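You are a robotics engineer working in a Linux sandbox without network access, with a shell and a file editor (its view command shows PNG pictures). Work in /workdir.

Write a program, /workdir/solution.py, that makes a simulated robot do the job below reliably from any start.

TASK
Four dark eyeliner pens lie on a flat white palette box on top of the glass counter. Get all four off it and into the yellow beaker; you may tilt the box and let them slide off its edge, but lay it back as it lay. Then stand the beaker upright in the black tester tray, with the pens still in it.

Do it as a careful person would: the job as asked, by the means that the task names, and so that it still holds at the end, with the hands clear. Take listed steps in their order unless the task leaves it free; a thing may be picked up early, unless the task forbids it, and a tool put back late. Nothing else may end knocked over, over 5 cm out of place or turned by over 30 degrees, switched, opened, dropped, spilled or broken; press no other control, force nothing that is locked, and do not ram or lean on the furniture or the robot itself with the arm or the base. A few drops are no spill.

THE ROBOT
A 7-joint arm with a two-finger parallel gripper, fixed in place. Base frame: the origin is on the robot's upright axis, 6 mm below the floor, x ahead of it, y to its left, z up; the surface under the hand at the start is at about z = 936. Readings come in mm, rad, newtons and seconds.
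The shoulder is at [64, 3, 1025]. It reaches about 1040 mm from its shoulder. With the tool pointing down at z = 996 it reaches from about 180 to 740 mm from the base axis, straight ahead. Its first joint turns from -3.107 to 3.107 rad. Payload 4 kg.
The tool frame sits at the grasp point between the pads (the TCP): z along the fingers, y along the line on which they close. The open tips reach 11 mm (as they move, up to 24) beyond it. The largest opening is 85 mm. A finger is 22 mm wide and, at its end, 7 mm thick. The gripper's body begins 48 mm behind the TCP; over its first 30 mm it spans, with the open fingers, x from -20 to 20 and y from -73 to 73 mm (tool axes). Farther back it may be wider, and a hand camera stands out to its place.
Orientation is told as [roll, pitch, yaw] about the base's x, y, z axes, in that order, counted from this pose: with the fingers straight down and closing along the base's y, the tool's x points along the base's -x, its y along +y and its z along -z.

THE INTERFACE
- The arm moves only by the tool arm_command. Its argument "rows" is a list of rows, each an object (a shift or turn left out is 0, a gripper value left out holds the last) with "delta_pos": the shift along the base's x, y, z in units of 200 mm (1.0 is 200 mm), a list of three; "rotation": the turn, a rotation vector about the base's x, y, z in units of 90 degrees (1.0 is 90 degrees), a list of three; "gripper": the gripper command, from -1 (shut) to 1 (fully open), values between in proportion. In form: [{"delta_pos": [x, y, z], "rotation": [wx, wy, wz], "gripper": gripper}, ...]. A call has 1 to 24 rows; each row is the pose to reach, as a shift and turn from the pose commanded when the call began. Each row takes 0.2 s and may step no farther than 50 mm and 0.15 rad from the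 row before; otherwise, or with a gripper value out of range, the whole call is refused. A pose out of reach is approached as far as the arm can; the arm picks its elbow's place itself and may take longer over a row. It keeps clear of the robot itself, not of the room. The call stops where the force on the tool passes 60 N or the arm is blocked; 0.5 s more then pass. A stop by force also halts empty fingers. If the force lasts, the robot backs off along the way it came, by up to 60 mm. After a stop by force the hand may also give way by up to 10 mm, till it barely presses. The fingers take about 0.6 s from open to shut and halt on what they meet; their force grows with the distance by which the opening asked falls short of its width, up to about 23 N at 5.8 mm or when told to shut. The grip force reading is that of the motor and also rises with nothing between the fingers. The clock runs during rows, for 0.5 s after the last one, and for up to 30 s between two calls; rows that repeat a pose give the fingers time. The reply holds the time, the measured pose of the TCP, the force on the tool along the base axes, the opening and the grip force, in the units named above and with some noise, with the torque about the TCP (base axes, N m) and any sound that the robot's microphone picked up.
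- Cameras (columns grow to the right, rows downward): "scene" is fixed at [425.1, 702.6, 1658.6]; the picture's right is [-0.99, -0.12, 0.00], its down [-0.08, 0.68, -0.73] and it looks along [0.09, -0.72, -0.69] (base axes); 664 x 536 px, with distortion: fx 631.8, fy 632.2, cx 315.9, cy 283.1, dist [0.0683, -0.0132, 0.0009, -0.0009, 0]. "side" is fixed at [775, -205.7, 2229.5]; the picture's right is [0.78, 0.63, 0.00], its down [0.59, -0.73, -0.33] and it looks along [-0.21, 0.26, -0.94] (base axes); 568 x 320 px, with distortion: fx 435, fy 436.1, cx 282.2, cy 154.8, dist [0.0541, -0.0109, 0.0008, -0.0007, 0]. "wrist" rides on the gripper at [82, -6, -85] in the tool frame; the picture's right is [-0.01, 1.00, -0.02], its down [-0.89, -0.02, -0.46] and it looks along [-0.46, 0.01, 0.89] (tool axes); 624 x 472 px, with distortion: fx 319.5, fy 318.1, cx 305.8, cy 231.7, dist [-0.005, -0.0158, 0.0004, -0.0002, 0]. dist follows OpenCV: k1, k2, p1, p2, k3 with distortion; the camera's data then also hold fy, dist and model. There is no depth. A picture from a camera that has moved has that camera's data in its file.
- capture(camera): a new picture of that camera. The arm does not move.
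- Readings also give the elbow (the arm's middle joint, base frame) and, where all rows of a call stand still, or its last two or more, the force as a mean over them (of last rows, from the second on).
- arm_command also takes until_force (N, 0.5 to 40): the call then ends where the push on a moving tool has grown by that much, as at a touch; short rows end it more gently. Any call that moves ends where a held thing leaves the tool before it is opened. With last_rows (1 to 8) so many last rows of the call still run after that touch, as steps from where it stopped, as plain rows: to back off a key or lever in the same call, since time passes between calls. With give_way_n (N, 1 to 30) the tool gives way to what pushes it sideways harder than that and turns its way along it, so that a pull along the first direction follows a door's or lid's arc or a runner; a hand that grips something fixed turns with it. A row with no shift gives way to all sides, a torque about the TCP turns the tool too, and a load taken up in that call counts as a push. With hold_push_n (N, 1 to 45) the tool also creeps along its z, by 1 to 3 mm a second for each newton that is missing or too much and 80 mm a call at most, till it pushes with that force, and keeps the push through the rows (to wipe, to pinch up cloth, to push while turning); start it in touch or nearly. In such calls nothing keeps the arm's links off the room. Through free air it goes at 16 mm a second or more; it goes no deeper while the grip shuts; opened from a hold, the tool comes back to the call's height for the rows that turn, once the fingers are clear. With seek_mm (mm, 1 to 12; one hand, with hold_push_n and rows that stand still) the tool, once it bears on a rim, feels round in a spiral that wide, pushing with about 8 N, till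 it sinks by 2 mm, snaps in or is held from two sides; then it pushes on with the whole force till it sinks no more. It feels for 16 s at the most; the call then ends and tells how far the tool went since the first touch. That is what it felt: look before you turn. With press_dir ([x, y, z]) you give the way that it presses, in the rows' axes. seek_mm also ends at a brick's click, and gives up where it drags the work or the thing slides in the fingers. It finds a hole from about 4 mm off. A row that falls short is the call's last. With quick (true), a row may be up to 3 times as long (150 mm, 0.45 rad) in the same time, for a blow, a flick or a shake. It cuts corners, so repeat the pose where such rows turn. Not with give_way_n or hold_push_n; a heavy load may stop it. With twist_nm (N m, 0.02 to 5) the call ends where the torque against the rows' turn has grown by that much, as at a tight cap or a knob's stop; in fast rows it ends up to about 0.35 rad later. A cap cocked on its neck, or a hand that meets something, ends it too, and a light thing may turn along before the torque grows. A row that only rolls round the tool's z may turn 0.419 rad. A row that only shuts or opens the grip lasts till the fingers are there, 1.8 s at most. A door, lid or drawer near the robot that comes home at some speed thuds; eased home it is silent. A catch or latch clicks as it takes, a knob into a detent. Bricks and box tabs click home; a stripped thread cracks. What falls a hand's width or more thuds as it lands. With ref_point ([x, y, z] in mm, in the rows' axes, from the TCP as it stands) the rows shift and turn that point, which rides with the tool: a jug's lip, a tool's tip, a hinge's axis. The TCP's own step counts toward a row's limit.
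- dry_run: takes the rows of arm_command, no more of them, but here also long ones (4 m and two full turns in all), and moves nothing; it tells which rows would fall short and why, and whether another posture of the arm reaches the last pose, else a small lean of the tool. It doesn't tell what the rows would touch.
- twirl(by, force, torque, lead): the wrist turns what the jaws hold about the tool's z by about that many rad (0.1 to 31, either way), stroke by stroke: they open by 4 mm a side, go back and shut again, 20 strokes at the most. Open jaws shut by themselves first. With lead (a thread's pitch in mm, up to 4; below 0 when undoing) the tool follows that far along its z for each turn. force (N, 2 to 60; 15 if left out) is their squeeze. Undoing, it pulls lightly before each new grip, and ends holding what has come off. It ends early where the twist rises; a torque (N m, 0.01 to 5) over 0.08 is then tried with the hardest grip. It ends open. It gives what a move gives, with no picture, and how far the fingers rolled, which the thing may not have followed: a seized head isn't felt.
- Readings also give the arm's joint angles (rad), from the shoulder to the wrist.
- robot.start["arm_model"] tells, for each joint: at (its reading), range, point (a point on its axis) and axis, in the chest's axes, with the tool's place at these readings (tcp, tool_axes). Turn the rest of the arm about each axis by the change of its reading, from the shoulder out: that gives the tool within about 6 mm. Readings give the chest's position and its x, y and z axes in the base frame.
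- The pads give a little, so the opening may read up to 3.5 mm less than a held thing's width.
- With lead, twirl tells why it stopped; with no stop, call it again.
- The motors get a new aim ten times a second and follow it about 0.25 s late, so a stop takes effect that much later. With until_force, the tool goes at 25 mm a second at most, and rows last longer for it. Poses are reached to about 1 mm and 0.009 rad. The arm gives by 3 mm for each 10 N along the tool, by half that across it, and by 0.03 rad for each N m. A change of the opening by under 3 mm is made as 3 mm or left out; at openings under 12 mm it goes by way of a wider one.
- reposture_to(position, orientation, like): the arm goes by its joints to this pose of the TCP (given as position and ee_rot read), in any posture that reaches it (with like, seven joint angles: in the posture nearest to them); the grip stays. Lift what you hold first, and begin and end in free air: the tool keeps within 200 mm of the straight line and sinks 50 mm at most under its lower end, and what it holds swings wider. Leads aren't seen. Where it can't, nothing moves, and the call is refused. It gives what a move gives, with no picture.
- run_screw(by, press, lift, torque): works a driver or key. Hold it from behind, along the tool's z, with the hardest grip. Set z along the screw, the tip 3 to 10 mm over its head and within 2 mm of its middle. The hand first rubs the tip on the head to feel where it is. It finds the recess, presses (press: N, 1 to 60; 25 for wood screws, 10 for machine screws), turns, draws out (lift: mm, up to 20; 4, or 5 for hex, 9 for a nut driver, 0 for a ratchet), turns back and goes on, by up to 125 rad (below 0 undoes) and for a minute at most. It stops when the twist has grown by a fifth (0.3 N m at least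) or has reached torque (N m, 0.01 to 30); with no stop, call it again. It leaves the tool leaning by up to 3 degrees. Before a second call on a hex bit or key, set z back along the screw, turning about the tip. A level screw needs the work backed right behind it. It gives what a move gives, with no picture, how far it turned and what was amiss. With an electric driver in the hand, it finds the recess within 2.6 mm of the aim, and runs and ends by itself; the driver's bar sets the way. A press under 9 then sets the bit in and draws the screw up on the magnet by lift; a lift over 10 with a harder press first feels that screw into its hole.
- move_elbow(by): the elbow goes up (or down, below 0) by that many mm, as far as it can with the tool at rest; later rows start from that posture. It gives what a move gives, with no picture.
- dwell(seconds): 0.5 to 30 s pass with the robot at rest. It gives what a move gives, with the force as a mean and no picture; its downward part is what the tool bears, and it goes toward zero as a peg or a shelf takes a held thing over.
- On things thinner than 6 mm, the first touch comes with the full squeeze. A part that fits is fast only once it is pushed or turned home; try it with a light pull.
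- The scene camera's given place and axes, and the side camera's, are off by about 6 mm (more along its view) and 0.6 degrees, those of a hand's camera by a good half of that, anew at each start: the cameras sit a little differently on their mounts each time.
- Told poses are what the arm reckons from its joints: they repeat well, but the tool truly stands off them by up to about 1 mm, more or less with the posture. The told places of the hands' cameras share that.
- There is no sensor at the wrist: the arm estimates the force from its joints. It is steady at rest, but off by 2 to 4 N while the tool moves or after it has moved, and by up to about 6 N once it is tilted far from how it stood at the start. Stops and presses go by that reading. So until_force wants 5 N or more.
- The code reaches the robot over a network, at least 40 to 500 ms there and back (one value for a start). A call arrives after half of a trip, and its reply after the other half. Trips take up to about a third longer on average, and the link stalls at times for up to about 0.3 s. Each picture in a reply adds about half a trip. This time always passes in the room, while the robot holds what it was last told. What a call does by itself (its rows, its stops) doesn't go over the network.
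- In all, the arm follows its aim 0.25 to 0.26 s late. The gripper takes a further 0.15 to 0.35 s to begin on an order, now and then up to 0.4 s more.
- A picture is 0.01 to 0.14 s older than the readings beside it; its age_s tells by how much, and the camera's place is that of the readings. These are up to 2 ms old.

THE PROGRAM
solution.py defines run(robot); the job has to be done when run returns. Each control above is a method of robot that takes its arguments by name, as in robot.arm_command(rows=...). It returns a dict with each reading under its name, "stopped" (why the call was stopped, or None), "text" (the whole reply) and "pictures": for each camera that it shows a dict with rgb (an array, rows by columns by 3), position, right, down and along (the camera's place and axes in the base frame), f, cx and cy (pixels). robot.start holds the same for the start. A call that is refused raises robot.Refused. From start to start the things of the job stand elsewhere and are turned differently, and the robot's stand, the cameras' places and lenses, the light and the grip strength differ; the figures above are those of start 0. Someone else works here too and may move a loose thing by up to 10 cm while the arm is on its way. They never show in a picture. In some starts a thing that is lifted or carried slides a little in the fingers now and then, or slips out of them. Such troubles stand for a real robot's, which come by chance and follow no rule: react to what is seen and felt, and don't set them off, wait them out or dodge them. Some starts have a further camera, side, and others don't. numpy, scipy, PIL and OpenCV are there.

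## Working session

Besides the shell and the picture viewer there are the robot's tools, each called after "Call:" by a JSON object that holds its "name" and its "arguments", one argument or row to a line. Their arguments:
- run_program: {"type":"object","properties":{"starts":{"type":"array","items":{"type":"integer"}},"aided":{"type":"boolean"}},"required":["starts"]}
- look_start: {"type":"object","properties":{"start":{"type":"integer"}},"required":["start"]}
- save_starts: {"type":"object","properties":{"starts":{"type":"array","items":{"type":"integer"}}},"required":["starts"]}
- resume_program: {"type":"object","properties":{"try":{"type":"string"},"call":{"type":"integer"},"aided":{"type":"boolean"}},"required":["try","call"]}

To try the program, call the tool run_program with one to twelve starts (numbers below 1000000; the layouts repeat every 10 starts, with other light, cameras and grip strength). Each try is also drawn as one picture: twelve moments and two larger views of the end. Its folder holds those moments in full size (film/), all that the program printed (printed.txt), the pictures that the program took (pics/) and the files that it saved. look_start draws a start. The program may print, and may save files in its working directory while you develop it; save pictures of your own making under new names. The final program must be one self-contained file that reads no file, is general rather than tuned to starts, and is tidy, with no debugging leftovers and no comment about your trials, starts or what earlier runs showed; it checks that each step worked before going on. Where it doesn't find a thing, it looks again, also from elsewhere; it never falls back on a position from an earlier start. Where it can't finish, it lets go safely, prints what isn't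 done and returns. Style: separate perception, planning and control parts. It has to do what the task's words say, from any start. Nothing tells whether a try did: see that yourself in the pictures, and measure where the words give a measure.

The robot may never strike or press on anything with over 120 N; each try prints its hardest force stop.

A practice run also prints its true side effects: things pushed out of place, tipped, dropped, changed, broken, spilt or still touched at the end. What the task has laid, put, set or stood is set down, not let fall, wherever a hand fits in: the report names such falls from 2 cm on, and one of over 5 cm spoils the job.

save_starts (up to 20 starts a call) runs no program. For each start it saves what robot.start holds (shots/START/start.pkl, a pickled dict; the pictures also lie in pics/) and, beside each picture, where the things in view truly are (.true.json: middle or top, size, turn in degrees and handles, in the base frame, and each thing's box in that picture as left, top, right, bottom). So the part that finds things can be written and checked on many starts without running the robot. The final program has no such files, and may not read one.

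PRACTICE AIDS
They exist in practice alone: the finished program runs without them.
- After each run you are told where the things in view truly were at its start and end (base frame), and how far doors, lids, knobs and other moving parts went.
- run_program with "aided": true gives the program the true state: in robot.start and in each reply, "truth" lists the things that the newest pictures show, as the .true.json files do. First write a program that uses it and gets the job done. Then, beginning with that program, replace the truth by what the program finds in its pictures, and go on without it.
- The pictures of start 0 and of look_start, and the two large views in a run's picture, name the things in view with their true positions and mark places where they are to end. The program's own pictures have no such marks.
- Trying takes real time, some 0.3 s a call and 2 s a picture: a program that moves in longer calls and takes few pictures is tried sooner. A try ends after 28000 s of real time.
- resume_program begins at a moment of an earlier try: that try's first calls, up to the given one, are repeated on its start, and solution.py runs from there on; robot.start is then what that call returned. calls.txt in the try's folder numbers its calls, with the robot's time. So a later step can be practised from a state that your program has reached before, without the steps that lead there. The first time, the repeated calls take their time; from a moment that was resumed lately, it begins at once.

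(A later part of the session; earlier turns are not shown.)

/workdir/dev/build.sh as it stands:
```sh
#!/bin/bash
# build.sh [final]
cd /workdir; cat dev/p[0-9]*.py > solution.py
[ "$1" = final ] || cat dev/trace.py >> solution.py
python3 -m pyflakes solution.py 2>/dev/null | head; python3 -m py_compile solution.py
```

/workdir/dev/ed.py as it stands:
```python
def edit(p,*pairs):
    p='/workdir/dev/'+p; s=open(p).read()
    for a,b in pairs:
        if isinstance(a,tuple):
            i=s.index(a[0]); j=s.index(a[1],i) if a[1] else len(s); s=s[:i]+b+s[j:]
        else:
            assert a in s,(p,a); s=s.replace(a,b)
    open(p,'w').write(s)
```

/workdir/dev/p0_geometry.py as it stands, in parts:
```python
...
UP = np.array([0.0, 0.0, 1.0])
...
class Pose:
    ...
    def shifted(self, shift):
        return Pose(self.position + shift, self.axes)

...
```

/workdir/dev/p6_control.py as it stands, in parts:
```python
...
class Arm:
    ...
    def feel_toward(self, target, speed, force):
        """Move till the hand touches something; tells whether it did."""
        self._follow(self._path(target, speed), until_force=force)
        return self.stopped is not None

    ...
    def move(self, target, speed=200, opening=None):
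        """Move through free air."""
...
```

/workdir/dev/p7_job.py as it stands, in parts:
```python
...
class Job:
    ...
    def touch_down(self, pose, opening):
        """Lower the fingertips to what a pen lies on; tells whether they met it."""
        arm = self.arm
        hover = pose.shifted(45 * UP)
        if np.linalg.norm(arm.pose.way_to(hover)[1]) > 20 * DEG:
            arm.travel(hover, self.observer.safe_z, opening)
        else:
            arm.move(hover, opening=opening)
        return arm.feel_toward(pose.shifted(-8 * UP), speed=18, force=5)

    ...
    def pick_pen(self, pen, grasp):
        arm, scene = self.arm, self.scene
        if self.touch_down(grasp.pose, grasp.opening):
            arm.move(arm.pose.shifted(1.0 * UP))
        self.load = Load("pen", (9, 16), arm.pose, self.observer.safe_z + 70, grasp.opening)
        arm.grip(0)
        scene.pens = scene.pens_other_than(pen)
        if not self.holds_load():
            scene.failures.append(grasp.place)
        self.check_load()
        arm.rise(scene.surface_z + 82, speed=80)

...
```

View /workdir/runs/009_start116/film.png

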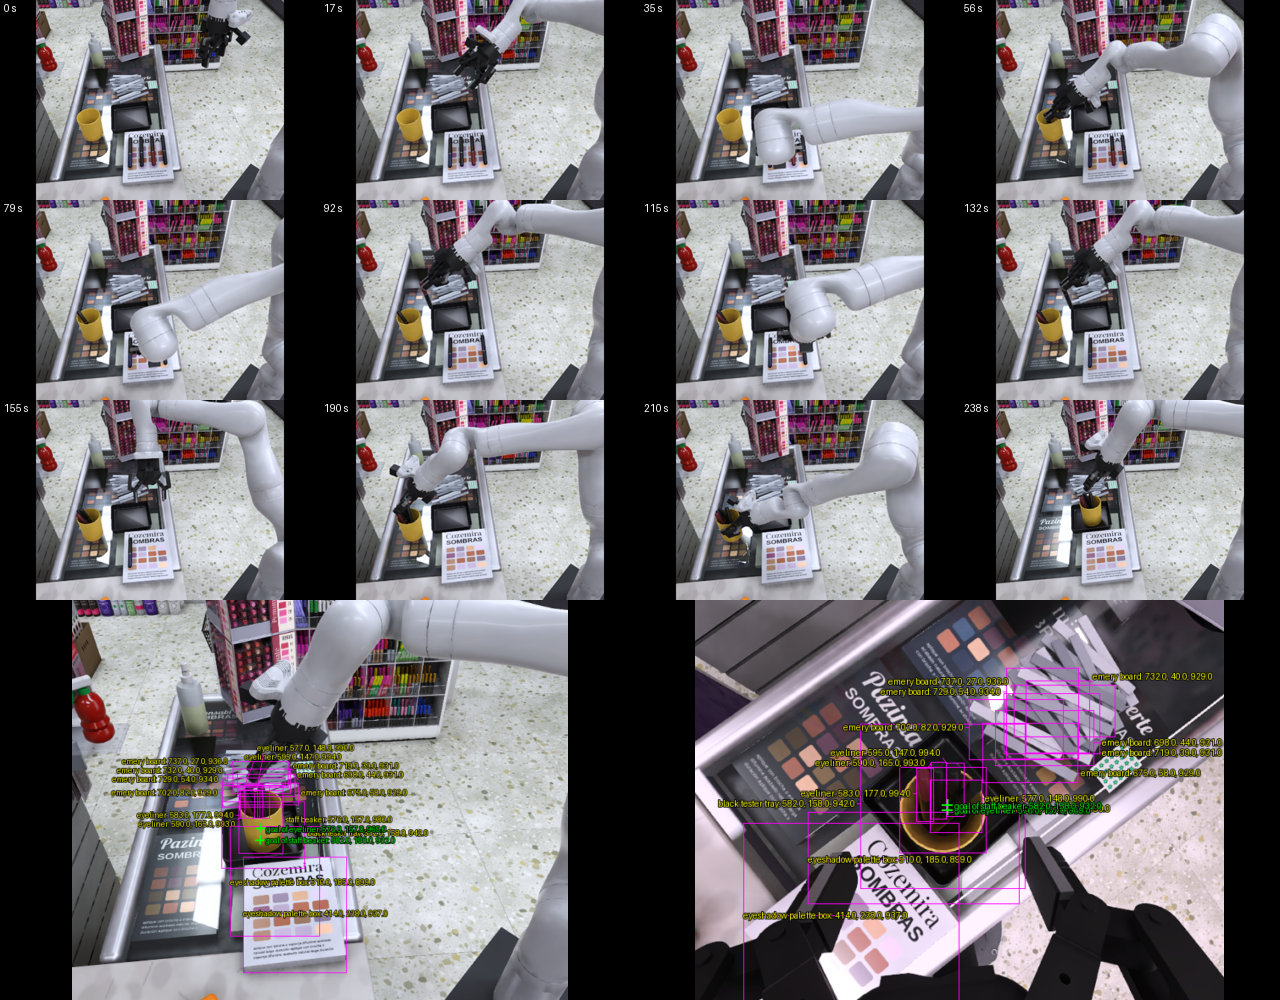

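```bash
cd /workdir && grep -n "e1 i14" -B12 -A14 runs/009_start116/log.txt | tail -45 | cut -c1-230; ls runs/009_start116 runs/009_start116/film | head -70; cat dev/mont.py
```

```text
116-#67 look c19 lower_pen wrist
117- = fit_beaker Beaker[633.3 299.4 925.6]h100.1r40.8
118- = lower_pen True
119-#68 t140.9 Pose[ 635.9  282.8 1052.9]w-148 q [ 0.6  0.5  0.6  1.7 -1.4  0.9 -1.4] F [-0.6, 0.7, 0.6] w 24.1  
120-#69 t142.6 Pose[ 615.8  253.1 1099.6]w-147 q [ 0.6  0.4  0.7  1.7 -1.3  1.  -1.5] F [-0.7, 2.2, 0.6] w 24.1  
121-#70 t147.2 Pose[ 623.3  299.  1098.2]w-23 q [ 0.8  0.3  0.5  1.6 -0.5  0.6 -0. ] F [-0.6, 1.2, 1.7] w 85.1  
122-#71 t148.6 Pose[ 625.4  305.4 1100.5]w0 q [ 0.9  0.4  0.6  1.5 -0.3  0.6  0.2] F [-1.0, 1.1, 1.3] w 85.1  
123-#72 t150.9 Pose[ 624.5  305.9 1100. ]w-0 q [ 0.5  0.3 -0.   1.5  0.1  0.6 -0.1] F [-2.1, 0.9, 0.6] w 85.1  
124-#73 look c20 look_into_beaker wrist
125- = fit_beaker Beaker[632.  305.9 925.6]h100.1r40.8
126- = find_beaker Beaker[632.  305.9 925.6]h100.1r40.8
127- = covered 208
128: = plan_for [Pen[414.5 318.3 943.6 507.5 236.4 943.6]L124s0.76, Grasp(Pose[501.9 241.4 964.4]w113 o30 e1 i14 p30)]
129-#74 t155.5 Pose[ 490.6  134.8 1084.9]w123 q [-0.2  0.6 -0.6  1.  -0.1  1.8  2.1] F [-1.5, 0.7, 0.5] w 85.1  
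130-#75 look c21 place_pen wrist
131- = pens_in [Pen[404.3 320.  943.6 495.8 238.  943.6]L123s0.74]
132-#76 t158.2 Pose[ 491.1  239.1 1085.8]w113 q [-0.   0.7 -0.6  0.9 -0.1  1.8  1.9] F [-1.4, 0.4, -0.7] w 85.1  
133-#77 t159.4 Pose[ 491.2  238.1 1020.2]w112 q [-0.   0.7 -0.6  1.1 -0.1  1.6  2. ] F [-1.3, 0.0, -0.3] w 85.1  
134-#78 look c22 place_pen wrist
135- = locate_pen Pen[407.7 311.8 956.7 494.5 233.6 956.9]L117s0.74
136- = place_pen Pen[407.7 311.8 956.7 494.5 233.6 956.9]L117s0.74
137: = plan_for [Pen[407.7 311.8 956.7 494.5 233.6 956.9]L117s0.74, Grasp(Pose[488.9 238.6 977.6]w112 o30 e1 i14 p30)]
138-#79 t162.0 Pose[ 489.6  238.2 1022.4]w112 q [-0.   0.7 -0.6  1.1 -0.1  1.6  2. ] F [-1.5, -0.6, -0.4] w 29.7  
139-#80 t165.8 Pose[488.9 239.3 970.7]w112 q [-0.   0.8 -0.6  1.2 -0.1  1.5  2. ] F [-0.2, -0.6, 2.5] w 30.0  
140- = feel False [-0.   0.7  1.1]
141-#81 t167.4 Pose[489.1 238.6 971.2]w112 q [-0.   0.8 -0.6  1.2 -0.1  1.5  2. ] F [-0.8, -1.0, 3.8] w 13.2  
142-#82 t168.9 Pose[ 488.4  239.3 1006.2]w112 q [-0.   0.7 -0.6  1.2 -0.1  1.5  2. ] F [-1.5, -0.4, 0.0] w 13.2  
143-#83 t172.4 Pose[ 542.1  312.8 1160.1]w146 q [ 0.6  0.3 -0.5  1.6  1.1  1.1  1.6] F [-1.5, 1.7, 0.1] w 13.2  
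144-#84 look c23 insert_pen wrist
145- = find_held_pen Pen[ 84.2  -0.   72.8 -16.9  -0.   14.2]L117s0.00
146- = fit_beaker Beaker[626.2 302.  925.6]h100.1r40.8
147- = find_beaker Beaker[626.2 302.  925.6]h100.1r40.8
148-#85 t174.4 Pose[ 605.9  307.8 1167.1]w149 q [ 0.5  0.4 -0.4  1.4  1.1  1.   1.7] F [-2.4, 0.9, -0.1] w 13.2  
149-#86 t180.1 Pose[ 605.8  307.4 1045.7]w149 q [ 0.6  0.5 -0.3  1.7  1.3  0.9  1.4] F [-1.7, 1.0, -0.1] w 13.2  
150- = feel False [ 0.  -0.7 -0. ]
151-#87 look c24 lower_pen wrist
runs/009_start116:
c00_spot_beaker.pkl
c01_spot_beaker.pkl
c02_survey.pkl
c03_survey.pkl
c04_survey.pkl
c05_survey.pkl
c06_place_pen.pkl
c07_place_pen.pkl
c08_insert_pen.pkl
c09_lower_pen.pkl
c10_look_into_beaker.pkl
c11_place_pen.pkl
c12_place_pen.pkl
c13_insert_pen.pkl
c14_lower_pen.pkl
c15_look_into_beaker.pkl
c16_place_pen.pkl
c17_place_pen.pkl
c18_insert_pen.pkl
c19_lower_pen.pkl
c20_look_into_beaker.pkl
c21_place_pen.pkl
c22_place_pen.pkl
c23_insert_pen.pkl
c24_lower_pen.pkl
c25_look_into_beaker.pkl
c26_search_for_pens.pkl
c27_search_for_pens.pkl
c28_place_tray.pkl
c29_tray_by_fixed_cameras.pkl
c30_tray_by_fixed_cameras.pkl
c31_grasp_beaker.pkl
c32_grasp_beaker.pkl
c33_tray_by_fixed_cameras.pkl
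c34_tray_by_fixed_cameras.pkl
c35_look_into_beaker.pkl
c36_place_tray.pkl
calls.txt
film
film.png
log.txt
pics
printed.txt
solution.py

runs/009_start116/film:
00_0s.png
01_17s.png
02_35s.png
03_56s.png
04_79s.png
05_92s.png
06_115s.png
07_132s.png
08_155s.png
09_190s.png
10_210s.png
11_238s.png
import sys,pickle,glob,cv2,numpy as np
def mont(ims,out,cols=3,scale=1.0,labels=None):
    H=max(i.shape[0] for i in ims);W=max(i.shape[1] for i in ims)
    rows=(len(ims)+cols-1)//cols
    M=np.zeros((H*rows,W*cols,3),np.uint8)
    for k,im in enumerate(ims):
        if im.ndim==2: im=np.dstack([im]*3)
        y,x=(k//cols)*H,(k%cols)*W
        M[y:y+im.shape[0],x:x+im.shape[1]]=im
        if labels: cv2.putText(M,str(labels[k]),(x+4,y+int(16/scale)),0,.55/scale,(255,0,0),max(1,int(1.5/scale)))
    if scale!=1: M=cv2.resize(M,None,fx=scale,fy=scale,interpolation=cv2.INTER_AREA)
    cv2.imwrite(out,M[...,::-1])
if __name__=='__main__':
    fs=sys.argv[3:]
    ims=[pickle.load(open(f,'rb'))['pic']['rgb'] if f.endswith('pkl') else cv2.imread(f)[...,::-1] for f in fs]
    mont(ims,'pics/m.png',int(sys.argv[1]),float(sys.argv[2]),[f.split('/')[-1][:-4] for f in fs])
```

```bash
cd /workdir && tail -42 runs/009_start116/log.txt | cut -c1-260; grep -h "estimate_mounting" runs/009*/log.txt
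```

```text
#96 look c27 search_for_pens wrist
 = pens_in []
#97 t198.5 Pose[ 554.1  155.  1143.1]w-0 q [ 0.1  0.1 -0.2  1.5  0.1  1.  -0.1] F [-0.7, 1.3, 1.0] w 85.1  
#98 look c28 place_tray wrist
 = find_tray Tray[575.  154.9 953.6]s0.78
#99 look c29 tray_by_fixed_cameras scene
 = find_tray Tray[579.9 154.2 953.6]s0.82
#100 look c30 tray_by_fixed_cameras side
 = find_tray Tray[590.3 149.2 953.6]s0.60
#101 t201.7 Pose[ 562.6  273.3 1085.9]w0 q [ 0.8  0.1  0.3  2.   0.7  0.  -0.8] F [-2.2, 1.6, 0.9] w 85.1  
#102 t202.9 Pose[ 564.   271.8 1041.7]w0 q [ 1.1  0.2  0.6  2.1  0.6 -0.2 -0.7] F [-1.2, 1.8, 0.2] w 85.1  
#103 look c31 grasp_beaker wrist
 = fit_beaker Beaker[632.1 304.5 925.6]h100.1r40.8
 = find_beaker Beaker[632.1 304.5 925.6]h100.1r40.8
#104 t207.5 Pose[629.2 303.8 991.5]w0 q [ 0.9  0.5  0.6  2.   0.6 -0.3 -0.8] F [-0.9, 0.7, 0.8] w 85.1  
 = feel False [-0.2 -0.7  0.7]
#105 look c32 grasp_beaker wrist
 = rim_offset 1.118033988749895
#106 t209.9 Pose[629.3 304.2 992. ]w-0 q [ 0.9  0.5  0.6  2.   0.6 -0.3 -0.8] F [-1.3, 0.9, 2.7] w 77.5  
#107 t211.5 Pose[ 629.6  304.8 1031.9]w-0 q [ 0.8  0.4  0.4  1.9  0.7 -0.1 -0.9] F [-2.2, 0.5, -2.4] w 77.5  
#108 t214.1 Pose[ 570.9  153.7 1032.7]w0 q [ 1.1  0.2  0.9  2.3  0.6 -0.3 -0.7] F [-1.0, 1.7, -3.2] w 77.5  
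#109 look c33 tray_by_fixed_cameras scene
 = find_tray Tray[ 723.  -330.6  953.6]s0.70
#110 look c34 tray_by_fixed_cameras side
 = find_tray Tray[587.  149.9 953.6]s0.65
#111 t218.3 Pose[573.1 153.8 996.8]w-0 q [ 1.   0.3  0.9  2.3  0.5 -0.4 -0.7] F [-2.1, 1.4, -1.7] w 77.5 stopped in row 14: the force on the tool changed by as much as was ask {'stopped in row 14': "the force on the tool changed by as much as was asked; the co
 = feel True [ 1.  -0.3 11. ]
#112 t219.3 Pose[573.3 154.  996.9]w-0 q [ 1.   0.3  0.9  2.3  0.5 -0.4 -0.7] F [-1.9, 1.4, -2.4] w 77.5  
#113 t220.8 Pose[573.4 153.9 997.8]w-0 q [ 1.   0.3  0.9  2.3  0.5 -0.4 -0.7] F [-1.3, 1.4, 1.0] w 85.1  
#114 t224.6 Pose[ 516.6  139.4 1066.1]w-0 q [ 0.4 -0.   0.1  2.3 -0.6 -0.1  0.5] F [-1.5, 2.1, 0.8] w 85.1  
#115 t225.7 Pose[ 517.3  139.3 1084.6]w-0 q [ 0.  -0.1 -0.3  2.3 -0.9 -0.   0.8] F [-2.0, 1.8, -0.3] w 85.1  
#116 t226.8 Pose[ 520.7  139.6 1085.2]w-0 q [-0.2 -0.1 -0.5  2.2 -0.9  0.   0.8] F [-2.4, 1.2, 1.3] w 85.1  {'out of reach, approached as far as the arm can': "row 1 (row 1: the arm can't take that pose from this posture; short by 6.0 mm and 0.035 rad)"}
#117 t229.6 Pose[ 567.5  154.9 1103.1]w-0 q [-1.9 -0.2 -1.9  1.8 -0.6  0.6  0.5] F [-1.3, 0.7, 0.0] w 85.1  
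#118 t235.9 Pose[ 567.6  155.6 1103.8]w-0 q [ 0.2  0.1 -0.1  1.8  0.1  0.5 -0.1] F [-1.5, 1.5, -0.1] w 85.1  
#119 look c35 look_into_beaker wrist
 = fit_beaker Beaker[576.5 158.  929.6]h100.1r40.8
 = find_beaker Beaker[576.5 158.  929.6]h100.1r40.8
 = covered 291
#120 t237.4 Pose[ 546.6  150.4 1141.8]w-0 q [ 0.2  0.1 -0.1  1.6  0.   1.  -0.1] F [-1.1, 1.4, 0.1] w 85.1  
#121 look c36 place_tray wrist
 = find_tray Tray[583.2 160.  953.6]s0.80
!! Done: the pens are in the beaker, and the beaker stands in the tray.
 = estimate_mounting_error [-0.8 -1.6 -1.2 -0.   0.  -0. ]
 = estimate_mounting_error [ 0.7 -5.4  2.2  0.  -0.  -0. ]
 = estimate_mounting_error [-1.3  0.1 -7.   0.   0.  -0. ]
 = estimate_mounting_error [ 0.6  1.7  5.2 -0.  -0.  -0. ]
 = estimate_mounting_error [-0.4  0.9 -3.2  0.  -0.  -0. ]
 = estimate_mounting_error [-1.2 -1.5 -0.5 -0.   0.   0. ]
 = estimate_mounting_error [ 1.2 -0.8 -7.1 -0.  -0.   0. ]
 = estimate_mounting_error [-0.5  0.   0.4  0.  -0.  -0. ]
```

```bash
cd /workdir && grep -l "Setback" runs/00[6-9]*/log.txt | while read f; do echo $f $(grep -B3 "Setback" $f | grep "^#" | tail -2| cut -c1-60); done
```

```text
runs/006_start1/log.txt #87 t165.3 Pose[416.3 178.4 969.3]w-73 q [ 1.3 0.4 0.6 1. #88 t167.0 Pose[416.3 178.4 969.3]w-73 q [ 1.3 0.4 0.6 1.
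runs/007_start103/log.txt #43 t80.3 Pose[381.6 246.3 982. ]w-76 q [ 1.1 0.3 0.1 1.8 #44 t81.9 Pose[381.7 246.2 982. ]w-76 q [ 1.1 0.3 0.1 1.8
runs/007_start105/log.txt #99 t209.2 Pose[ 578.6 -23.1 1019.2]w-36 q [ 0.5 0.3 0.5 #100 look c26 aim_at_pen wrist
runs/007_start107/log.txt #20 t42.5 Pose[438.4 232.8 976.5]w-76 q [ 1.5 0.6 1. 1.7 #21 t44.4 Pose[438.4 232.8 976.5]w-76 q [ 1.5 0.6 1. 1.7
runs/007_start109/log.txt #97 t201.0 Pose[ 188.3 176.2 1098.9]w-90 q [ 1. -0. -0.5 #98 look c31 aim_at_pen wrist
runs/008_start102/log.txt
runs/008_start105/log.txt #79 look c28 place_pen wrist #88 look c31 place_pen wrist
runs/008_start109/log.txt #50 look c20 place_pen wrist #66 look c26 place_pen wrist
runs/009_start105/log.txt #41 t92.5 Pose[ 447.2 216.4 1008.6]w-77 q [ 1. 0.4 0.2 #42 t94.1 Pose[ 488.7 195.8 1036.2]w-90 q [ 0.9 0.3 0.2
runs/009_start109/log.txt #38 t79.7 Pose[483.5 229.3 968.7]w-72 q [ 1. 0.5 0.3 1.6 #39 t81.3 Pose[483.5 229.3 968.7]w-72 q [ 1. 0.5 0.3 1.6
runs/009_start111/log.txt #38 t77.2 Pose[469.8 223.4 968.2]w-75 q [ 1.2 0.5 0.6 1.7 #39 t78.9 Pose[469.9 223.6 968. ]w-75 q [ 1.2 0.5 0.6 1.7
runs/009_start117/log.txt #61 t121.7 Pose[388.1 186.2 977.6]w-72 q [ 1. 0.3 0.1 1. #62 t123.0 Pose[ 388.2 185.1 1014.3]w-72 q [ 1. 0.2 0.1
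```

```bash
cd /workdir && python3 - <<'E'
exec(open('/workdir/dev/ed.py').read())
edit('p7_job.py',
("return arm.feel_toward(pose.shifted(-8 * UP), speed=18, force=5)","return arm.feel_toward(pose.shifted(-13 * UP), speed=18, force=5)"),
("""        if self.touch_down(grasp.pose, grasp.opening):
            arm.move(arm.pose.shifted(1.0 * UP))
""","""        touched = self.touch_down(grasp.pose, grasp.opening)
        arm.move(arm.pose.shifted(1 * UP) if touched else grasp.pose.shifted(-3 * UP))
"""),
("arm.move(arm.pose.shifted(1.0 * UP))","arm.move(arm.pose.shifted(1 * UP))"))
E
dev/build.sh
```

```text
(no output)
```

Call:
{"name": "run_program", "arguments": {
  "starts": [114,115,118,119,120,121,122,123,124,125,126,128]
}}

```text
start 114: the program ran to its end; ended at 240 s after 119 calls; force stops 0; side effects: none; picture: runs/010_start114/film.png
truly, at the start (base frame, mm): eyeliner middle [418.0, 116.0, 947.0], turned -141.0 degrees; staff beaker middle [748.0, 146.0, 968.0], turned 113.0 degrees; eyeliner middle [446.0, 139.0, 946.0], turned -141.0 degrees; eyeliner middle [474.0, 162.0, 946.0], turned -141.0 degrees; eyeliner middle [502.0, 185.0, 945.0], turned -141.0 degrees; tester tray top [618.0, 47.0, 927.0], turned -136.0 degrees; eyeshadow palette box middle [458.0, 153.0, 932.0], turned -141.0 degrees; price gun trigger middle [520.0, 426.0, 942.0], turned to -0.0 degrees (shut 0.0, open 16.0); eyeshadow palette box middle [549.0, 83.0, 893.0], turned -141.0 degrees; price gun middle [502.0, 464.0, 981.0], turned -65.0 degrees; black tester tray middle [618.0, 47.0, 937.0], turned -136.0 degrees; eyeshadow palette box middle [693.0, 197.0, 893.0], turned -141.0 degrees
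truly, at the end (base frame, mm): eyeliner middle [617.0, 47.0, 986.0], turned 96.0 degrees; staff beaker middle [617.0, 46.0, 972.0], turned 107.0 degrees; eyeliner middle [634.0, 35.0, 988.0], turned 106.0 degrees; eyeliner middle [619.0, 60.0, 985.0], turned 85.0 degrees; eyeliner middle [631.0, 52.0, 987.0], turned 113.0 degrees; black tester tray middle [618.0, 47.0, 937.0], turned -136.0 degrees; eyeshadow palette box middle [549.0, 83.0, 893.0], turned -141.0 degrees; eyeshadow palette box middle [458.0, 153.0, 932.0], turned -141.0 degrees; emery board middle [726.0, -25.0, 924.0], turned -127.0 degrees; emery board middle [716.0, -88.0, 926.0], turned -113.0 degrees; emery board middle [736.0, -79.0, 924.0], turned -130.0 degrees; emery board middle [749.0, -82.0, 928.0], turned -141.0 degrees; emery board middle [737.0, -96.0, 926.0], turned -116.0 degrees; eyeshadow palette box middle [693.0, 197.0, 893.0], turned -141.0 degrees; emery board middle [750.0, -96.0, 924.0], turned -133.0 degrees; emery board middle [753.0, -111.0, 931.0], turned -110.0 degrees
truly, parts that move: price gun trigger turns from 0 (shut) to 16 (open) degrees: -0 at the start, -0 to -0 on the way, -0 at the end; brush drawer slides from 0 (shut) to 304 (open) mm: 0 at the start, 0 to 0 on the way, 0 at the end
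Done: the pens are in the beaker, and the beaker stands in the tray.

start 115: the program ran to its end; ended at 303 s after 198 calls; force stops 0; side effects: staff mug tipped; picture: runs/010_start115/film.png
truly, at the start (base frame, mm): eyeliner middle [420.0, 134.0, 954.0], turned -141.0 degrees; staff beaker middle [730.0, 174.0, 979.0], turned 82.0 degrees; eyeliner middle [448.0, 157.0, 953.0], turned -141.0 degrees; eyeliner middle [477.0, 180.0, 953.0], turned -141.0 degrees; eyeliner middle [509.0, 206.0, 952.0], turned -141.0 degrees; tester tray top [606.0, 35.0, 934.0], turned -126.0 degrees; eyeshadow palette box middle [458.0, 175.0, 939.0], turned -141.0 degrees; price gun middle [450.0, 496.0, 988.0], turned -7.0 degrees; price gun trigger middle [492.0, 491.0, 949.0], turned to -0.0 degrees (shut 0.0, open 16.0)
truly, at the end (base frame, mm): eyeliner middle [711.0, 166.0, 944.0], turned 108.0 degrees; staff beaker middle [735.0, 189.0, 966.0], turned 104.0 degrees; eyeliner middle [705.0, 199.0, 945.0], turned -71.0 degrees; eyeliner middle [709.0, 188.0, 939.0], turned 106.0 degrees; eyeliner middle [715.0, 178.0, 939.0], turned -74.0 degrees; tester tray top [599.0, -1.0, 934.0], turned -141.0 degrees; eyeshadow palette box middle [692.0, 218.0, 900.0], turned -141.0 degrees; eyeshadow palette box middle [552.0, 105.0, 901.0], turned -141.0 degrees; black tester tray middle [599.0, -1.0, 943.0], turned -141.0 degrees; emery board middle [687.0, -36.0, 931.0], turned 47.0 degrees; emery board middle [717.0, -45.0, 931.0], turned -125.0 degrees; emery board middle [747.0, -61.0, 935.0], turned -141.0 degrees; eyeshadow palette box middle [853.0, -12.0, 901.0], turned -141.0 degrees; emery board middle [715.0, -66.0, 933.0], turned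 -113.0 degrees; eyeshadow palette box middle [458.0, 175.0, 939.0], turned -141.0 degrees; emery board middle [764.0, -74.0, 935.0], turned -143.0 degrees
truly, parts that move: price gun trigger turns from 0 (shut) to 16 (open) degrees: -0 at the start, -0 to -0 on the way, -0 at the end; brush drawer slides from 0 (shut) to 304 (open) mm: 0 at the start, 0 to 0 on the way, 0 at the end
Setback: the arm fell short of its aim.
Setback: the beaker could not be placed from above.
Setback: the beaker is no longer in view.
Setback: the beaker is no longer in view.
Setback: the beaker could not be placed from above.
Setback: the beaker is no longer in view.
Setback: the beaker could not be placed from above.
Not done: the beaker was not seen standing in the tray.

start 118: the program ran to its end; ended at 250 s after 117 calls; force stops 0; side effects: none; picture: runs/010_start118/film.png
truly, at the start (base frame, mm): eyeliner middle [445.0, 194.0, 961.0], turned -138.0 degrees; staff beaker middle [759.0, 277.0, 988.0], turned 56.0 degrees; eyeliner middle [471.0, 218.0, 961.0], turned -138.0 degrees; eyeliner middle [497.0, 242.0, 960.0], turned -138.0 degrees; eyeliner middle [524.0, 265.0, 960.0], turned -138.0 degrees; tester tray top [656.0, 87.0, 942.0], turned -109.0 degrees; eyeshadow palette box middle [484.0, 230.0, 947.0], turned -138.0 degrees
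truly, at the end (base frame, mm): eyeliner middle [663.0, 102.0, 1002.0], turned 113.0 degrees; staff beaker middle [656.0, 87.0, 992.0], turned 44.0 degrees; eyeliner middle [643.0, 75.0, 1004.0], turned 104.0 degrees; eyeliner middle [671.0, 73.0, 1004.0], turned 104.0 degrees; eyeliner middle [665.0, 90.0, 1001.0], turned 112.0 degrees; tester tray top [656.0, 87.0, 942.0], turned -109.0 degrees; black tester tray middle [656.0, 87.0, 952.0], turned -109.0 degrees; eyeshadow palette box middle [584.0, 164.0, 908.0], turned -138.0 degrees; emery board middle [760.0, 26.0, 939.0], turned -125.0 degrees; emery board middle [756.0, 1.0, 941.0], turned -110.0 degrees; emery board middle [774.0, 10.0, 939.0], turned -127.0 degrees; emery board middle [776.0, -6.0, 941.0], turned -113.0 degrees; emery board middle [788.0, 9.0, 943.0], turned -138.0 degrees; eyeshadow palette box middle [484.0, 230.0, 947.0], turned -138.0 degrees; emery board middle [789.0, -5.0, 939.0], turned -130.0 degrees; emery board middle [794.0, -21.0, 946.0], turned -107.0 degrees
truly, parts that move: price gun trigger turns from 0 (shut) to 16 (open) degrees: -0 at the start, -0 to -0 on the way, -0 at the end; brush drawer slides from 0 (shut) to 304 (open) mm: 0 at the start, 0 to 0 on the way, 0 at the end
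Done: the pens are in the beaker, and the beaker stands in the tray.

start 119: the program ran to its end; ended at 263 s after 125 calls; force stops 0; side effects: none; picture: runs/010_start119/film.png
truly, at the start (base frame, mm): eyeliner middle [463.0, 142.0, 949.0], turned -137.0 degrees; staff beaker middle [815.0, 227.0, 969.0], turned 65.0 degrees; eyeliner middle [491.0, 168.0, 948.0], turned -137.0 degrees; eyeliner middle [519.0, 195.0, 948.0], turned -137.0 degrees; eyeliner middle [547.0, 221.0, 947.0], turned -137.0 degrees; tester tray top [682.0, 67.0, 928.0], turned -104.0 degrees; price gun middle [472.0, 436.0, 981.0], turned -1.0 degrees; eyeshadow palette box middle [501.0, 186.0, 933.0], turned -137.0 degrees; price gun trigger middle [514.0, 435.0, 942.0], turned to -0.0 degrees (shut 0.0, open 16.0); brush drawer middle [335.0, 436.0, 793.0], slid to 0.0 (shut 0.0, open 304.0)
truly, at the end (base frame, mm): eyeliner middle [678.0, 82.0, 990.0], turned 98.0 degrees; staff beaker middle [683.0, 66.0, 972.0], turned 55.0 degrees; eyeliner middle [691.0, 85.0, 990.0], turned 101.0 degrees; eyeliner middle [688.0, 68.0, 985.0], turned 127.0 degrees; eyeliner middle [697.0, 55.0, 989.0], turned 107.0 degrees; tester tray top [682.0, 67.0, 928.0], turned -104.0 degrees; black tester tray middle [682.0, 67.0, 938.0], turned -104.0 degrees; emery board middle [777.0, -6.0, 925.0], turned -123.0 degrees; emery board middle [773.0, -31.0, 927.0], turned -109.0 degrees; eyeshadow palette box middle [597.0, 127.0, 895.0], turned -137.0 degrees; emery board middle [791.0, -22.0, 925.0], turned -126.0 degrees; emery board middle [805.0, -23.0, 929.0], turned -136.0 degrees; emery board middle [794.0, -38.0, 927.0], turned -111.0 degrees; emery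 board middle [807.0, -37.0, 925.0], turned -129.0 degrees; emery board middle [811.0, -51.0, 932.0], turned -106.0 degrees; eyeshadow palette box middle [501.0, 186.0, 933.0], turned -137.0 degrees
truly, parts that move: price gun trigger turns from 0 (shut) to 16 (open) degrees: -0 at the start, -0 to -0 on the way, -0 at the end; brush drawer slides from 0 (shut) to 304 (open) mm: 0 at the start, 0 to 0 on the way, 0 at the end
Setback: a closer look showed no pen where one was expected.
Done: the pens are in the beaker, and the beaker stands in the tray.

start 120: the program ran to its end; ended at 230 s after 120 calls; force stops 0; side effects: none; picture: runs/010_start120/film.png
truly, at the start (base frame, mm): eyeliner middle [424.0, 133.0, 959.0], turned -142.0 degrees; staff beaker middle [714.0, 255.0, 983.0], turned -30.0 degrees; eyeliner middle [451.0, 154.0, 959.0], turned -142.0 degrees; eyeliner middle [477.0, 175.0, 958.0], turned -142.0 degrees; eyeliner middle [504.0, 196.0, 958.0], turned -142.0 degrees; tester tray top [609.0, 19.0, 940.0], turned -128.0 degrees; eyeshadow palette box middle [465.0, 164.0, 945.0], turned -142.0 degrees; black tester tray middle [609.0, 19.0, 950.0], turned -128.0 degrees; eyeshadow palette box middle [563.0, 88.0, 907.0], turned -142.0 degrees; nail sticker sheet middle [688.0, -186.0, 937.0], its own corners [[684.0, -149.0, 937.0], [653.0, -177.0, 937.0], [693.0, -222.0, 937.0], [724.0, -194.0, 937.0]], 100% lying open; emery board middle [718.0, -51.0, 938.0], turned -135.0 degrees
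truly, at the end (base frame, mm): eyeliner middle [590.0, 13.0, 1000.0], turned 97.0 degrees; staff beaker middle [610.0, 21.0, 986.0], turned -46.0 degrees; eyeliner middle [622.0, 31.0, 999.0], turned 116.0 degrees; eyeliner middle [619.0, 18.0, 998.0], turned 112.0 degrees; eyeliner middle [608.0, 37.0, 998.0], turned -40.0 degrees; black tester tray middle [609.0, 19.0, 950.0], turned -128.0 degrees; eyeshadow palette box middle [563.0, 88.0, 907.0], turned -142.0 degrees; emery board middle [718.0, -51.0, 938.0], turned -135.0 degrees; eyeshadow palette box middle [465.0, 164.0, 945.0], turned -142.0 degrees; emery board middle [725.0, -84.0, 940.0], turned -114.0 degrees; emery board middle [748.0, -62.0, 938.0], turned -138.0 degrees; emery board middle [744.0, -93.0, 940.0], turned -116.0 degrees; emery board middle [757.0, -80.0, 942.0], turned -141.0 degrees; emery board middle [758.0, -94.0, 938.0], turned -134.0 degrees; emery board middle [760.0, -108.0, 944.0], turned -111.0 degrees; emery board middle [761.0, -107.0, 940.0], turned -119.0 degrees
truly, parts that move: price gun trigger turns from 0 (shut) to 16 (open) degrees: -0 at the start, -0 to -0 on the way, -0 at the end; brush drawer slides from 0 (shut) to 304 (open) mm: 0 at the start, 0 to 0 on the way, 0 at the end
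Done: the pens are in the beaker, and the beaker stands in the tray.

start 121: the program ran to its end; ended at 218 s after 121 calls; force stops 0; side effects: none; picture: runs/010_start121/film.png
truly, at the start (base frame, mm): eyeliner middle [450.0, 137.0, 949.0], turned -139.0 degrees; staff beaker middle [700.0, 325.0, 973.0], turned 165.0 degrees; eyeliner middle [477.0, 160.0, 948.0], turned -139.0 degrees; eyeliner middle [504.0, 184.0, 948.0], turned -139.0 degrees; eyeliner middle [531.0, 207.0, 947.0], turned -139.0 degrees; tester tray top [651.0, 27.0, 929.0], turned -133.0 degrees; eyeshadow palette box middle [490.0, 172.0, 934.0], turned -139.0 degrees; eyeshadow palette box middle [588.0, 104.0, 895.0], turned -139.0 degrees; black tester tray middle [651.0, 27.0, 939.0], turned -133.0 degrees
truly, at the end (base frame, mm): eyeliner middle [659.0, 41.0, 989.0], turned 114.0 degrees; staff beaker middle [651.0, 28.0, 976.0], turned 146.0 degrees; eyeliner middle [653.0, 8.0, 990.0], turned 103.0 degrees; eyeliner middle [666.0, 13.0, 991.0], turned 93.0 degrees; eyeliner middle [656.0, 28.0, 986.0], turned 157.0 degrees; black tester tray middle [651.0, 27.0, 939.0], turned -133.0 degrees; eyeshadow palette box middle [588.0, 104.0, 895.0], turned -139.0 degrees; emery board middle [760.0, -38.0, 926.0], turned -126.0 degrees; emery board middle [755.0, -64.0, 928.0], turned -112.0 degrees; eyeshadow palette box middle [490.0, 172.0, 934.0], turned -139.0 degrees; emery board middle [774.0, -55.0, 926.0], turned -129.0 degrees; emery board middle [776.0, -71.0, 928.0], turned -114.0 degrees; emery board middle [788.0, -56.0, 930.0], turned -139.0 degrees; emery board middle [789.0, -70.0, 926.0], turned -132.0 degrees; emery board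 middle [793.0, -86.0, 932.0], turned -109.0 degrees; emery board middle [793.0, -84.0, 928.0], turned -117.0 degrees
truly, parts that move: price gun trigger turns from 0 (shut) to 16 (open) degrees: -0 at the start, -0 to -0 on the way, -0 at the end; brush drawer slides from 0 (shut) to 304 (open) mm: 0 at the start, 0 to 0 on the way, 0 at the end
Done: the pens are in the beaker, and the beaker stands in the tray.

start 122: the program ran to its end; ended at 271 s after 139 calls; force stops 0; side effects: none; picture: runs/010_start122/film.png
truly, at the start (base frame, mm): eyeliner middle [394.0, 262.0, 947.0], turned -128.0 degrees; staff beaker middle [662.0, 408.0, 970.0], turned -71.0 degrees; eyeliner middle [417.0, 290.0, 946.0], turned -128.0 degrees; eyeliner middle [439.0, 319.0, 946.0], turned -128.0 degrees; eyeliner middle [461.0, 347.0, 945.0], turned -128.0 degrees; tester tray top [591.0, 207.0, 927.0], turned -117.0 degrees; eyeshadow palette box middle [423.0, 308.0, 932.0], turned -128.0 degrees; price gun middle [401.0, 561.0, 981.0], turned -61.0 degrees
truly, at the end (base frame, mm): eyeliner middle [600.0, 222.0, 982.0], turned 110.0 degrees; staff beaker middle [593.0, 209.0, 974.0], turned -83.0 degrees; eyeliner middle [590.0, 211.0, 980.0], turned 65.0 degrees; eyeliner middle [608.0, 208.0, 983.0], turned 132.0 degrees; eyeliner middle [569.0, 212.0, 985.0], turned -31.0 degrees; black tester tray middle [591.0, 207.0, 936.0], turned -117.0 degrees; eyeshadow palette box middle [531.0, 261.0, 894.0], turned -128.0 degrees; eyeshadow palette box middle [423.0, 308.0, 932.0], turned -128.0 degrees; emery board middle [716.0, 150.0, 924.0], turned -117.0 degrees; emery board middle [728.0, 128.0, 927.0], turned -101.0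 degrees; emery board middle [745.0, 141.0, 924.0], turned -118.0 degrees; emery board middle [749.0, 125.0, 927.0], turned -103.0 degrees; emery board middle [759.0, 142.0, 929.0], turned -128.0 degrees; emery board middle [762.0, 128.0, 924.0], turned -120.0 degrees; emery board middle [769.0, 114.0, 931.0], turned -98.0 degrees; emery board middle [769.0, 115.0, 927.0], turned -106.0 degrees
truly, parts that move: price gun trigger turns from 0 (shut) to 16 (open) degrees: -0 at the start, -0 to -0 on the way, -0 at the end; brush drawer slides from 0 (shut) to 304 (open) mm: 0 at the start, 0 to 0 on the way, 0 at the end
Setback: the arm stopped in row 3: the held thing left the tool.
Done: the pens are in the beaker, and the beaker stands in the tray.

start 123: the program ran to its end; ended at 285 s after 152 calls; force stops 0; side effects: none; picture: runs/010_start123/film.png
truly, at the start (base frame, mm): eyeliner middle [367.0, 155.0, 958.0], turned -133.0 degrees; staff beaker middle [681.0, 279.0, 980.0], turned 12.0 degrees; eyeliner middle [394.0, 183.0, 958.0], turned -133.0 degrees; eyeliner middle [420.0, 212.0, 957.0], turned -133.0 degrees; eyeliner middle [446.0, 240.0, 956.0], turned -133.0 degrees; tester tray top [574.0, 83.0, 937.0], turned -115.0 degrees; eyeshadow palette box middle [402.0, 201.0, 942.0], turned -133.0 degrees; black tester tray middle [574.0, 83.0, 947.0], turned -115.0 degrees; eyeshadow palette box middle [503.0, 149.0, 904.0], turned -133.0 degrees; emery board middle [688.0, 3.0, 936.0], turned -105.0 degrees; emery board middle [690.0, 27.0, 934.0], turned -120.0 degrees; emery board middle [706.0, 13.0, 934.0], turned -122.0 degrees; nail sticker sheet middle [667.0, -102.0, 933.0], its own corners [[658.0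, -67.0, 933.0], [631.0, -99.0, 933.0], [677.0, -138.0, 933.0], [704.0, -106.0, 933.0]], 100% lying open; emery board middle [709.0, -3.0, 936.0], turned -108.0 degrees; emery board middle [719.0, 13.0, 938.0], turned -133.0 degrees
truly, at the end (base frame, mm): eyeliner middle [579.0, 98.0, 996.0], turned 177.0 degrees; staff beaker middle [575.0, 84.0, 984.0], turned -1.0 degrees; eyeliner middle [580.0, 84.0, 994.0], turned 95.0 degrees; eyeliner middle [563.0, 90.0, 996.0], turned 131.0 degrees; eyeliner middle [583.0, 66.0, 999.0], turned 66.0 degrees; black tester tray middle [574.0, 83.0, 947.0], turned -115.0 degrees; eyeshadow palette box middle [503.0, 149.0, 904.0], turned -133.0 degrees; emery board middle [690.0, 27.0, 934.0], turned -120.0 degrees; eyeshadow palette box middle [402.0, 201.0, 942.0], turned -133.0 degrees; emery board middle [688.0, 3.0, 936.0], turned -105.0 degrees; emery board middle [706.0, 13.0, 934.0], turned -122.0 degrees; emery board middle [709.0, -3.0, 936.0], turned -108.0 degrees; emery board middle [719.0, 13.0, 938.0], turned -133.0 degrees; emery board middle [722.0, -1.0, 934.0], turned -125.0 degrees; emery board middle [726.0, -14.0, 941.0], turned -102.0 degrees; emery board middle [727.0, -14.0, 936.0], turned -110.0 degrees
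truly, parts that move: price gun trigger turns from 0 (shut) to 16 (open) degrees: -0 at the start, -0 to -0 on the way, -0 at the end; brush drawer slides from 0 (shut) to 304 (open) mm: 0 at the start, 0 to 0 on the way, 0 at the end
Setback: the arm stopped in row 3: the held thing left the tool.
Setback: the pen is not between the fingers.
Done: the pens are in the beaker, and the beaker stands in the tray.

start 124: the program ran to its end; ended at 230 s after 127 calls; force stops 0; side effects: none; picture: runs/010_start124/film.png
truly, at the start (base frame, mm): eyeliner middle [418.0, 116.0, 947.0], turned -141.0 degrees; staff beaker middle [748.0, 146.0, 968.0], turned 113.0 degrees; eyeliner middle [446.0, 139.0, 946.0], turned -141.0 degrees; eyeliner middle [474.0, 162.0, 946.0], turned -141.0 degrees; eyeliner middle [502.0, 185.0, 945.0], turned -141.0 degrees; tester tray top [618.0, 47.0, 927.0], turned -136.0 degrees; eyeshadow palette box middle [458.0, 153.0, 932.0], turned -141.0 degrees; eyeshadow palette box middle [549.0, 83.0, 893.0], turned -141.0 degrees; black tester tray middle [618.0, 47.0, 937.0], turned -136.0 degrees; emery board middle [716.0, -88.0, 926.0], turned -113.0 degrees; emery board middle [726.0, -25.0, 924.0], turned -127.0 degrees
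truly, at the end (base frame, mm): eyeliner middle [604.0, 61.0, 988.0], turned 102.0 degrees; staff beaker middle [617.0, 47.0, 972.0], turned 106.0 degrees; eyeliner middle [617.0, 34.0, 988.0], turned 110.0 degrees; eyeliner middle [629.0, 46.0, 985.0], turned 109.0 degrees; eyeliner middle [630.0, 30.0, 988.0], turned 111.0 degrees; tester tray top [618.0, 47.0, 927.0], turned -136.0 degrees; black tester tray middle [618.0, 47.0, 937.0], turned -136.0 degrees; eyeshadow palette box middle [549.0, 83.0, 893.0], turned -141.0 degrees; eyeshadow palette box middle [458.0, 153.0, 932.0], turned -141.0 degrees; emery board middle [726.0, -25.0, 924.0], turned -127.0 degrees; emery board middle [716.0, -88.0, 926.0], turned -113.0 degrees; emery board middle [736.0, -79.0, 924.0], turned -130.0 degrees; emery board middle [749.0, -82.0, 928.0], turned -141.0 degrees; emery board middle [737.0, -96.0, 926.0], turned -116.0 degrees; emery board middle [750.0, -96.0, 924.0], turned -133.0 degrees; eyeshadow palette box middle [693.0, 197.0, 893.0], turned -141.0 degrees
truly, parts that move: price gun trigger turns from 0 (shut) to 16 (open) degrees: -0 at the start, -0 to -0 on the way, -0 at the end; brush drawer slides from 0 (shut) to 304 (open) mm: 0 at the start, 0 to 0 on the way, 0 at the end
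Setback: a closer look showed no pen where one was expected.
Done: the pens are in the beaker, and the beaker stands in the tray.

start 125: the program ran to its end; ended at 262 s after 127 calls; force stops 0; side effects: none; picture: runs/010_start125/film.png
truly, at the start (base frame, mm): eyeliner middle [420.0, 134.0, 954.0], turned -141.0 degrees; staff beaker middle [730.0, 174.0, 979.0], turned 82.0 degrees; eyeliner middle [448.0, 157.0, 953.0], turned -141.0 degrees; eyeliner middle [477.0, 180.0, 953.0], turned -141.0 degrees; eyeliner middle [509.0, 206.0, 952.0], turned -141.0 degrees; tester tray top [606.0, 35.0, 934.0], turned -126.0 degrees; eyeshadow palette box middle [458.0, 174.0, 939.0], turned -141.0 degrees; eyeshadow palette box middle [552.0, 105.0, 901.0], turned -141.0 degrees; black tester tray middle [606.0, 35.0, 943.0], turned -126.0 degrees; price gun middle [450.0, 496.0, 988.0], turned -7.0 degrees; price gun trigger middle [493.0, 491.0, 949.0], turned to -0.0 degrees (shut 0.0, open 16.0); eyeshadow palette box middle [692.0, 218.0, 900.0], turned -141.0 degrees
truly, at the end (base frame, mm): eyeliner middle [621.0, 16.0, 991.0], turned 105.0 degrees; staff beaker middle [608.0, 34.0, 983.0], turned 73.0 degrees; eyeliner middle [611.0, 52.0, 989.0], turned 103.0 degrees; eyeliner middle [620.0, 43.0, 990.0], turned 103.0 degrees; eyeliner middle [620.0, 31.0, 990.0], turned 148.0 degrees; tester tray top [606.0, 35.0, 934.0], turned -126.0 degrees; black tester tray middle [606.0, 35.0, 943.0], turned -126.0 degrees; eyeshadow palette box middle [552.0, 105.0, 901.0], turned -141.0 degrees; emery board middle [687.0, -36.0, 931.0], turned 47.0 degrees; eyeshadow palette box middle [458.0, 174.0, 939.0], turned -141.0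 degrees; emery board middle [717.0, -46.0, 931.0], turned -125.0 degrees; emery board middle [715.0, -66.0, 933.0], turned -113.0 degrees; emery board middle [735.0, -75.0, 933.0], turned -116.0 degrees; emery board middle [747.0, -61.0, 935.0], turned -141.0 degrees; emery board middle [748.0, -75.0, 931.0], turned -133.0 degrees; emery board middle [751.0, -89.0, 938.0], turned -110.0 degrees
truly, parts that move: price gun trigger turns from 0 (shut) to 16 (open) degrees: -0 at the start, -0 to -0 on the way, -0 at the end; brush drawer slides from 0 (shut) to 304 (open) mm: 0 at the start, 0 to 0 on the way, 0 at the end
Setback: a closer look showed no pen where one was expected.
Done: the pens are in the beaker, and the beaker stands in the tray.

start 126: the program ran to its end; ended at 486 s after 232 calls; force stops 0; side effects: none; picture: runs/010_start126/film.png
truly, at the start (base frame, mm): eyeliner middle [375.0, 187.0, 953.0], turned -132.0 degrees; staff beaker middle [632.0, 305.0, 976.0], turned 37.0 degrees; eyeliner middle [401.0, 216.0, 953.0], turned -132.0 degrees; eyeliner middle [426.0, 245.0, 952.0], turned -132.0 degrees; eyeliner middle [452.0, 274.0, 952.0], turned -132.0 degrees; tester tray top [582.0, 158.0, 932.0], turned -127.0 degrees; eyeshadow palette box middle [409.0, 234.0, 937.0], turned -132.0 degrees; black tester tray middle [582.0, 158.0, 942.0], turned -127.0 degrees; nail sticker sheet middle [680.0, -62.0, 928.0], its own corners [[670.0, -27.0, 928.0], [644.0, -60.0, 928.0], [691.0, -98.0, 928.0], [717.0, -65.0, 928.0]], 100% lying open; eyeshadow palette box middle [510.0, 185.0, 899.0], turned -132.0 degrees; emery board middle [675.0, 58.0, 929.0], turned -107.0 degrees
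truly, at the end (base frame, mm): eyeliner middle [571.0, 173.0, 993.0], turned 111.0 degrees; staff beaker middle [583.0, 157.0, 980.0], turned 27.0 degrees; eyeliner middle [586.0, 176.0, 993.0], turned 77.0 degrees; eyeliner middle [596.0, 165.0, 993.0], turned 120.0 degrees; eyeliner middle [593.0, 150.0, 992.0], turned -89.0 degrees; tester tray top [582.0, 158.0, 932.0], turned -127.0 degrees; black tester tray middle [582.0, 158.0, 942.0], turned -127.0 degrees; eyeshadow palette box middle [510.0, 185.0, 899.0], turned -132.0 degrees; eyeshadow palette box middle [410.0, 234.0, 937.0], turned -132.0 degrees; emery board middle [675.0, 58.0, 929.0], turned -107.0 degrees; emery board middle [702.0, 82.0, 929.0], turned -107.0 degrees; emery board middle [698.0, 44.0, 931.0], turned -104.0 degrees; emery board middle [729.0, 54.0, 934.0], turned -131.0 degrees; emery board middle [719.0, 38.0, 931.0], turned -106.0 degrees; emery board middle [732.0, 40.0, 929.0], turned -124.0 degrees; eyeshadow palette box middle [629.0, 320.0, 898.0], turned -132.0 degrees
truly, parts that move: price gun trigger turns from 0 (shut) to 16 (open) degrees: -0 at the start, -0 to -0 on the way, -0 at the end; brush drawer slides from 0 (shut) to 304 (open) mm: 0 at the start, 0 to 0 on the way, 0 at the end
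Setback: the beaker is no longer in view.
Setback: the beaker is no longer in view.
Setback: the beaker is no longer in view.
Setback: the beaker is no longer in view.
Setback: the arm fell short of its aim.
Setback: the arm fell short of its aim.
Done: the pens are in the beaker, and the beaker stands in the tray.

start 128: the program ran to its end; ended at 276 s after 151 calls; force stops 0; side effects: none; picture: runs/010_start128/film.png
truly, at the start (base frame, mm): eyeliner middle [445.0, 194.0, 961.0], turned -138.0 degrees; staff beaker middle [759.0, 277.0, 988.0], turned 56.0 degrees; eyeliner middle [471.0, 218.0, 961.0], turned -138.0 degrees; eyeliner middle [497.0, 242.0, 960.0], turned -138.0 degrees; eyeliner middle [524.0, 265.0, 960.0], turned -138.0 degrees; tester tray top [656.0, 87.0, 942.0], turned -109.0 degrees; eyeshadow palette box middle [484.0, 230.0, 947.0], turned -138.0 degrees; price gun trigger middle [510.0, 521.0, 957.0], turned to -0.0 degrees (shut 0.0, open 16.0); price gun middle [504.0, 563.0, 996.0], turned -82.0 degrees; brush drawer middle [329.0, 479.0, 807.0], slid to 0.0 (shut 0.0, open 304.0); separated polish bottle middle [371.0, 699.0, 975.0], turned -48.0 degrees
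truly, at the end (base frame, mm): eyeliner middle [664.0, 103.0, 1003.0], turned 113.0 degrees; staff beaker middle [657.0, 88.0, 992.0], turned 44.0 degrees; eyeliner middle [657.0, 80.0, 1002.0], turned 103.0 degrees; eyeliner middle [672.0, 74.0, 1004.0], turned 103.0 degrees; eyeliner middle [666.0, 90.0, 1002.0], turned 106.0 degrees; black tester tray middle [656.0, 87.0, 952.0], turned -109.0 degrees; eyeshadow palette box middle [584.0, 164.0, 908.0], turned -138.0 degrees; emery board middle [760.0, 26.0, 939.0], turned -125.0 degrees; emery board middle [756.0, 1.0, 941.0], turned -110.0 degrees; emery board middle [774.0, 10.0, 939.0], turned -127.0 degrees; eyeshadow palette box middle [484.0, 230.0, 947.0], turned -138.0 degrees; emery board middle [776.0, -6.0, 941.0], turned -113.0 degrees; emery board middle [788.0, 9.0, 943.0], turned -138.0 degrees; emery board middle [789.0, -5.0, 939.0], turned -130.0 degrees; emery board middle [794.0, -21.0, 946.0], turned -107.0 degrees; emery board middle [794.0, -19.0, 941.0], turned -115.0 degrees
truly, parts that move: price gun trigger turns from 0 (shut) to 16 (open) degrees: -0 at the start, -0 to -0 on the way, -0 at the end; brush drawer slides from 0 (shut) to 304 (open) mm: 0 at the start, 0 to 0 on the way, 0 at the end
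Setback: the arm stopped in row 4: the held thing left the tool.
Setback: the arm stopped in row 6: the held thing left the tool.
Done: the pens are in the beaker, and the beaker stands in the tray.
```

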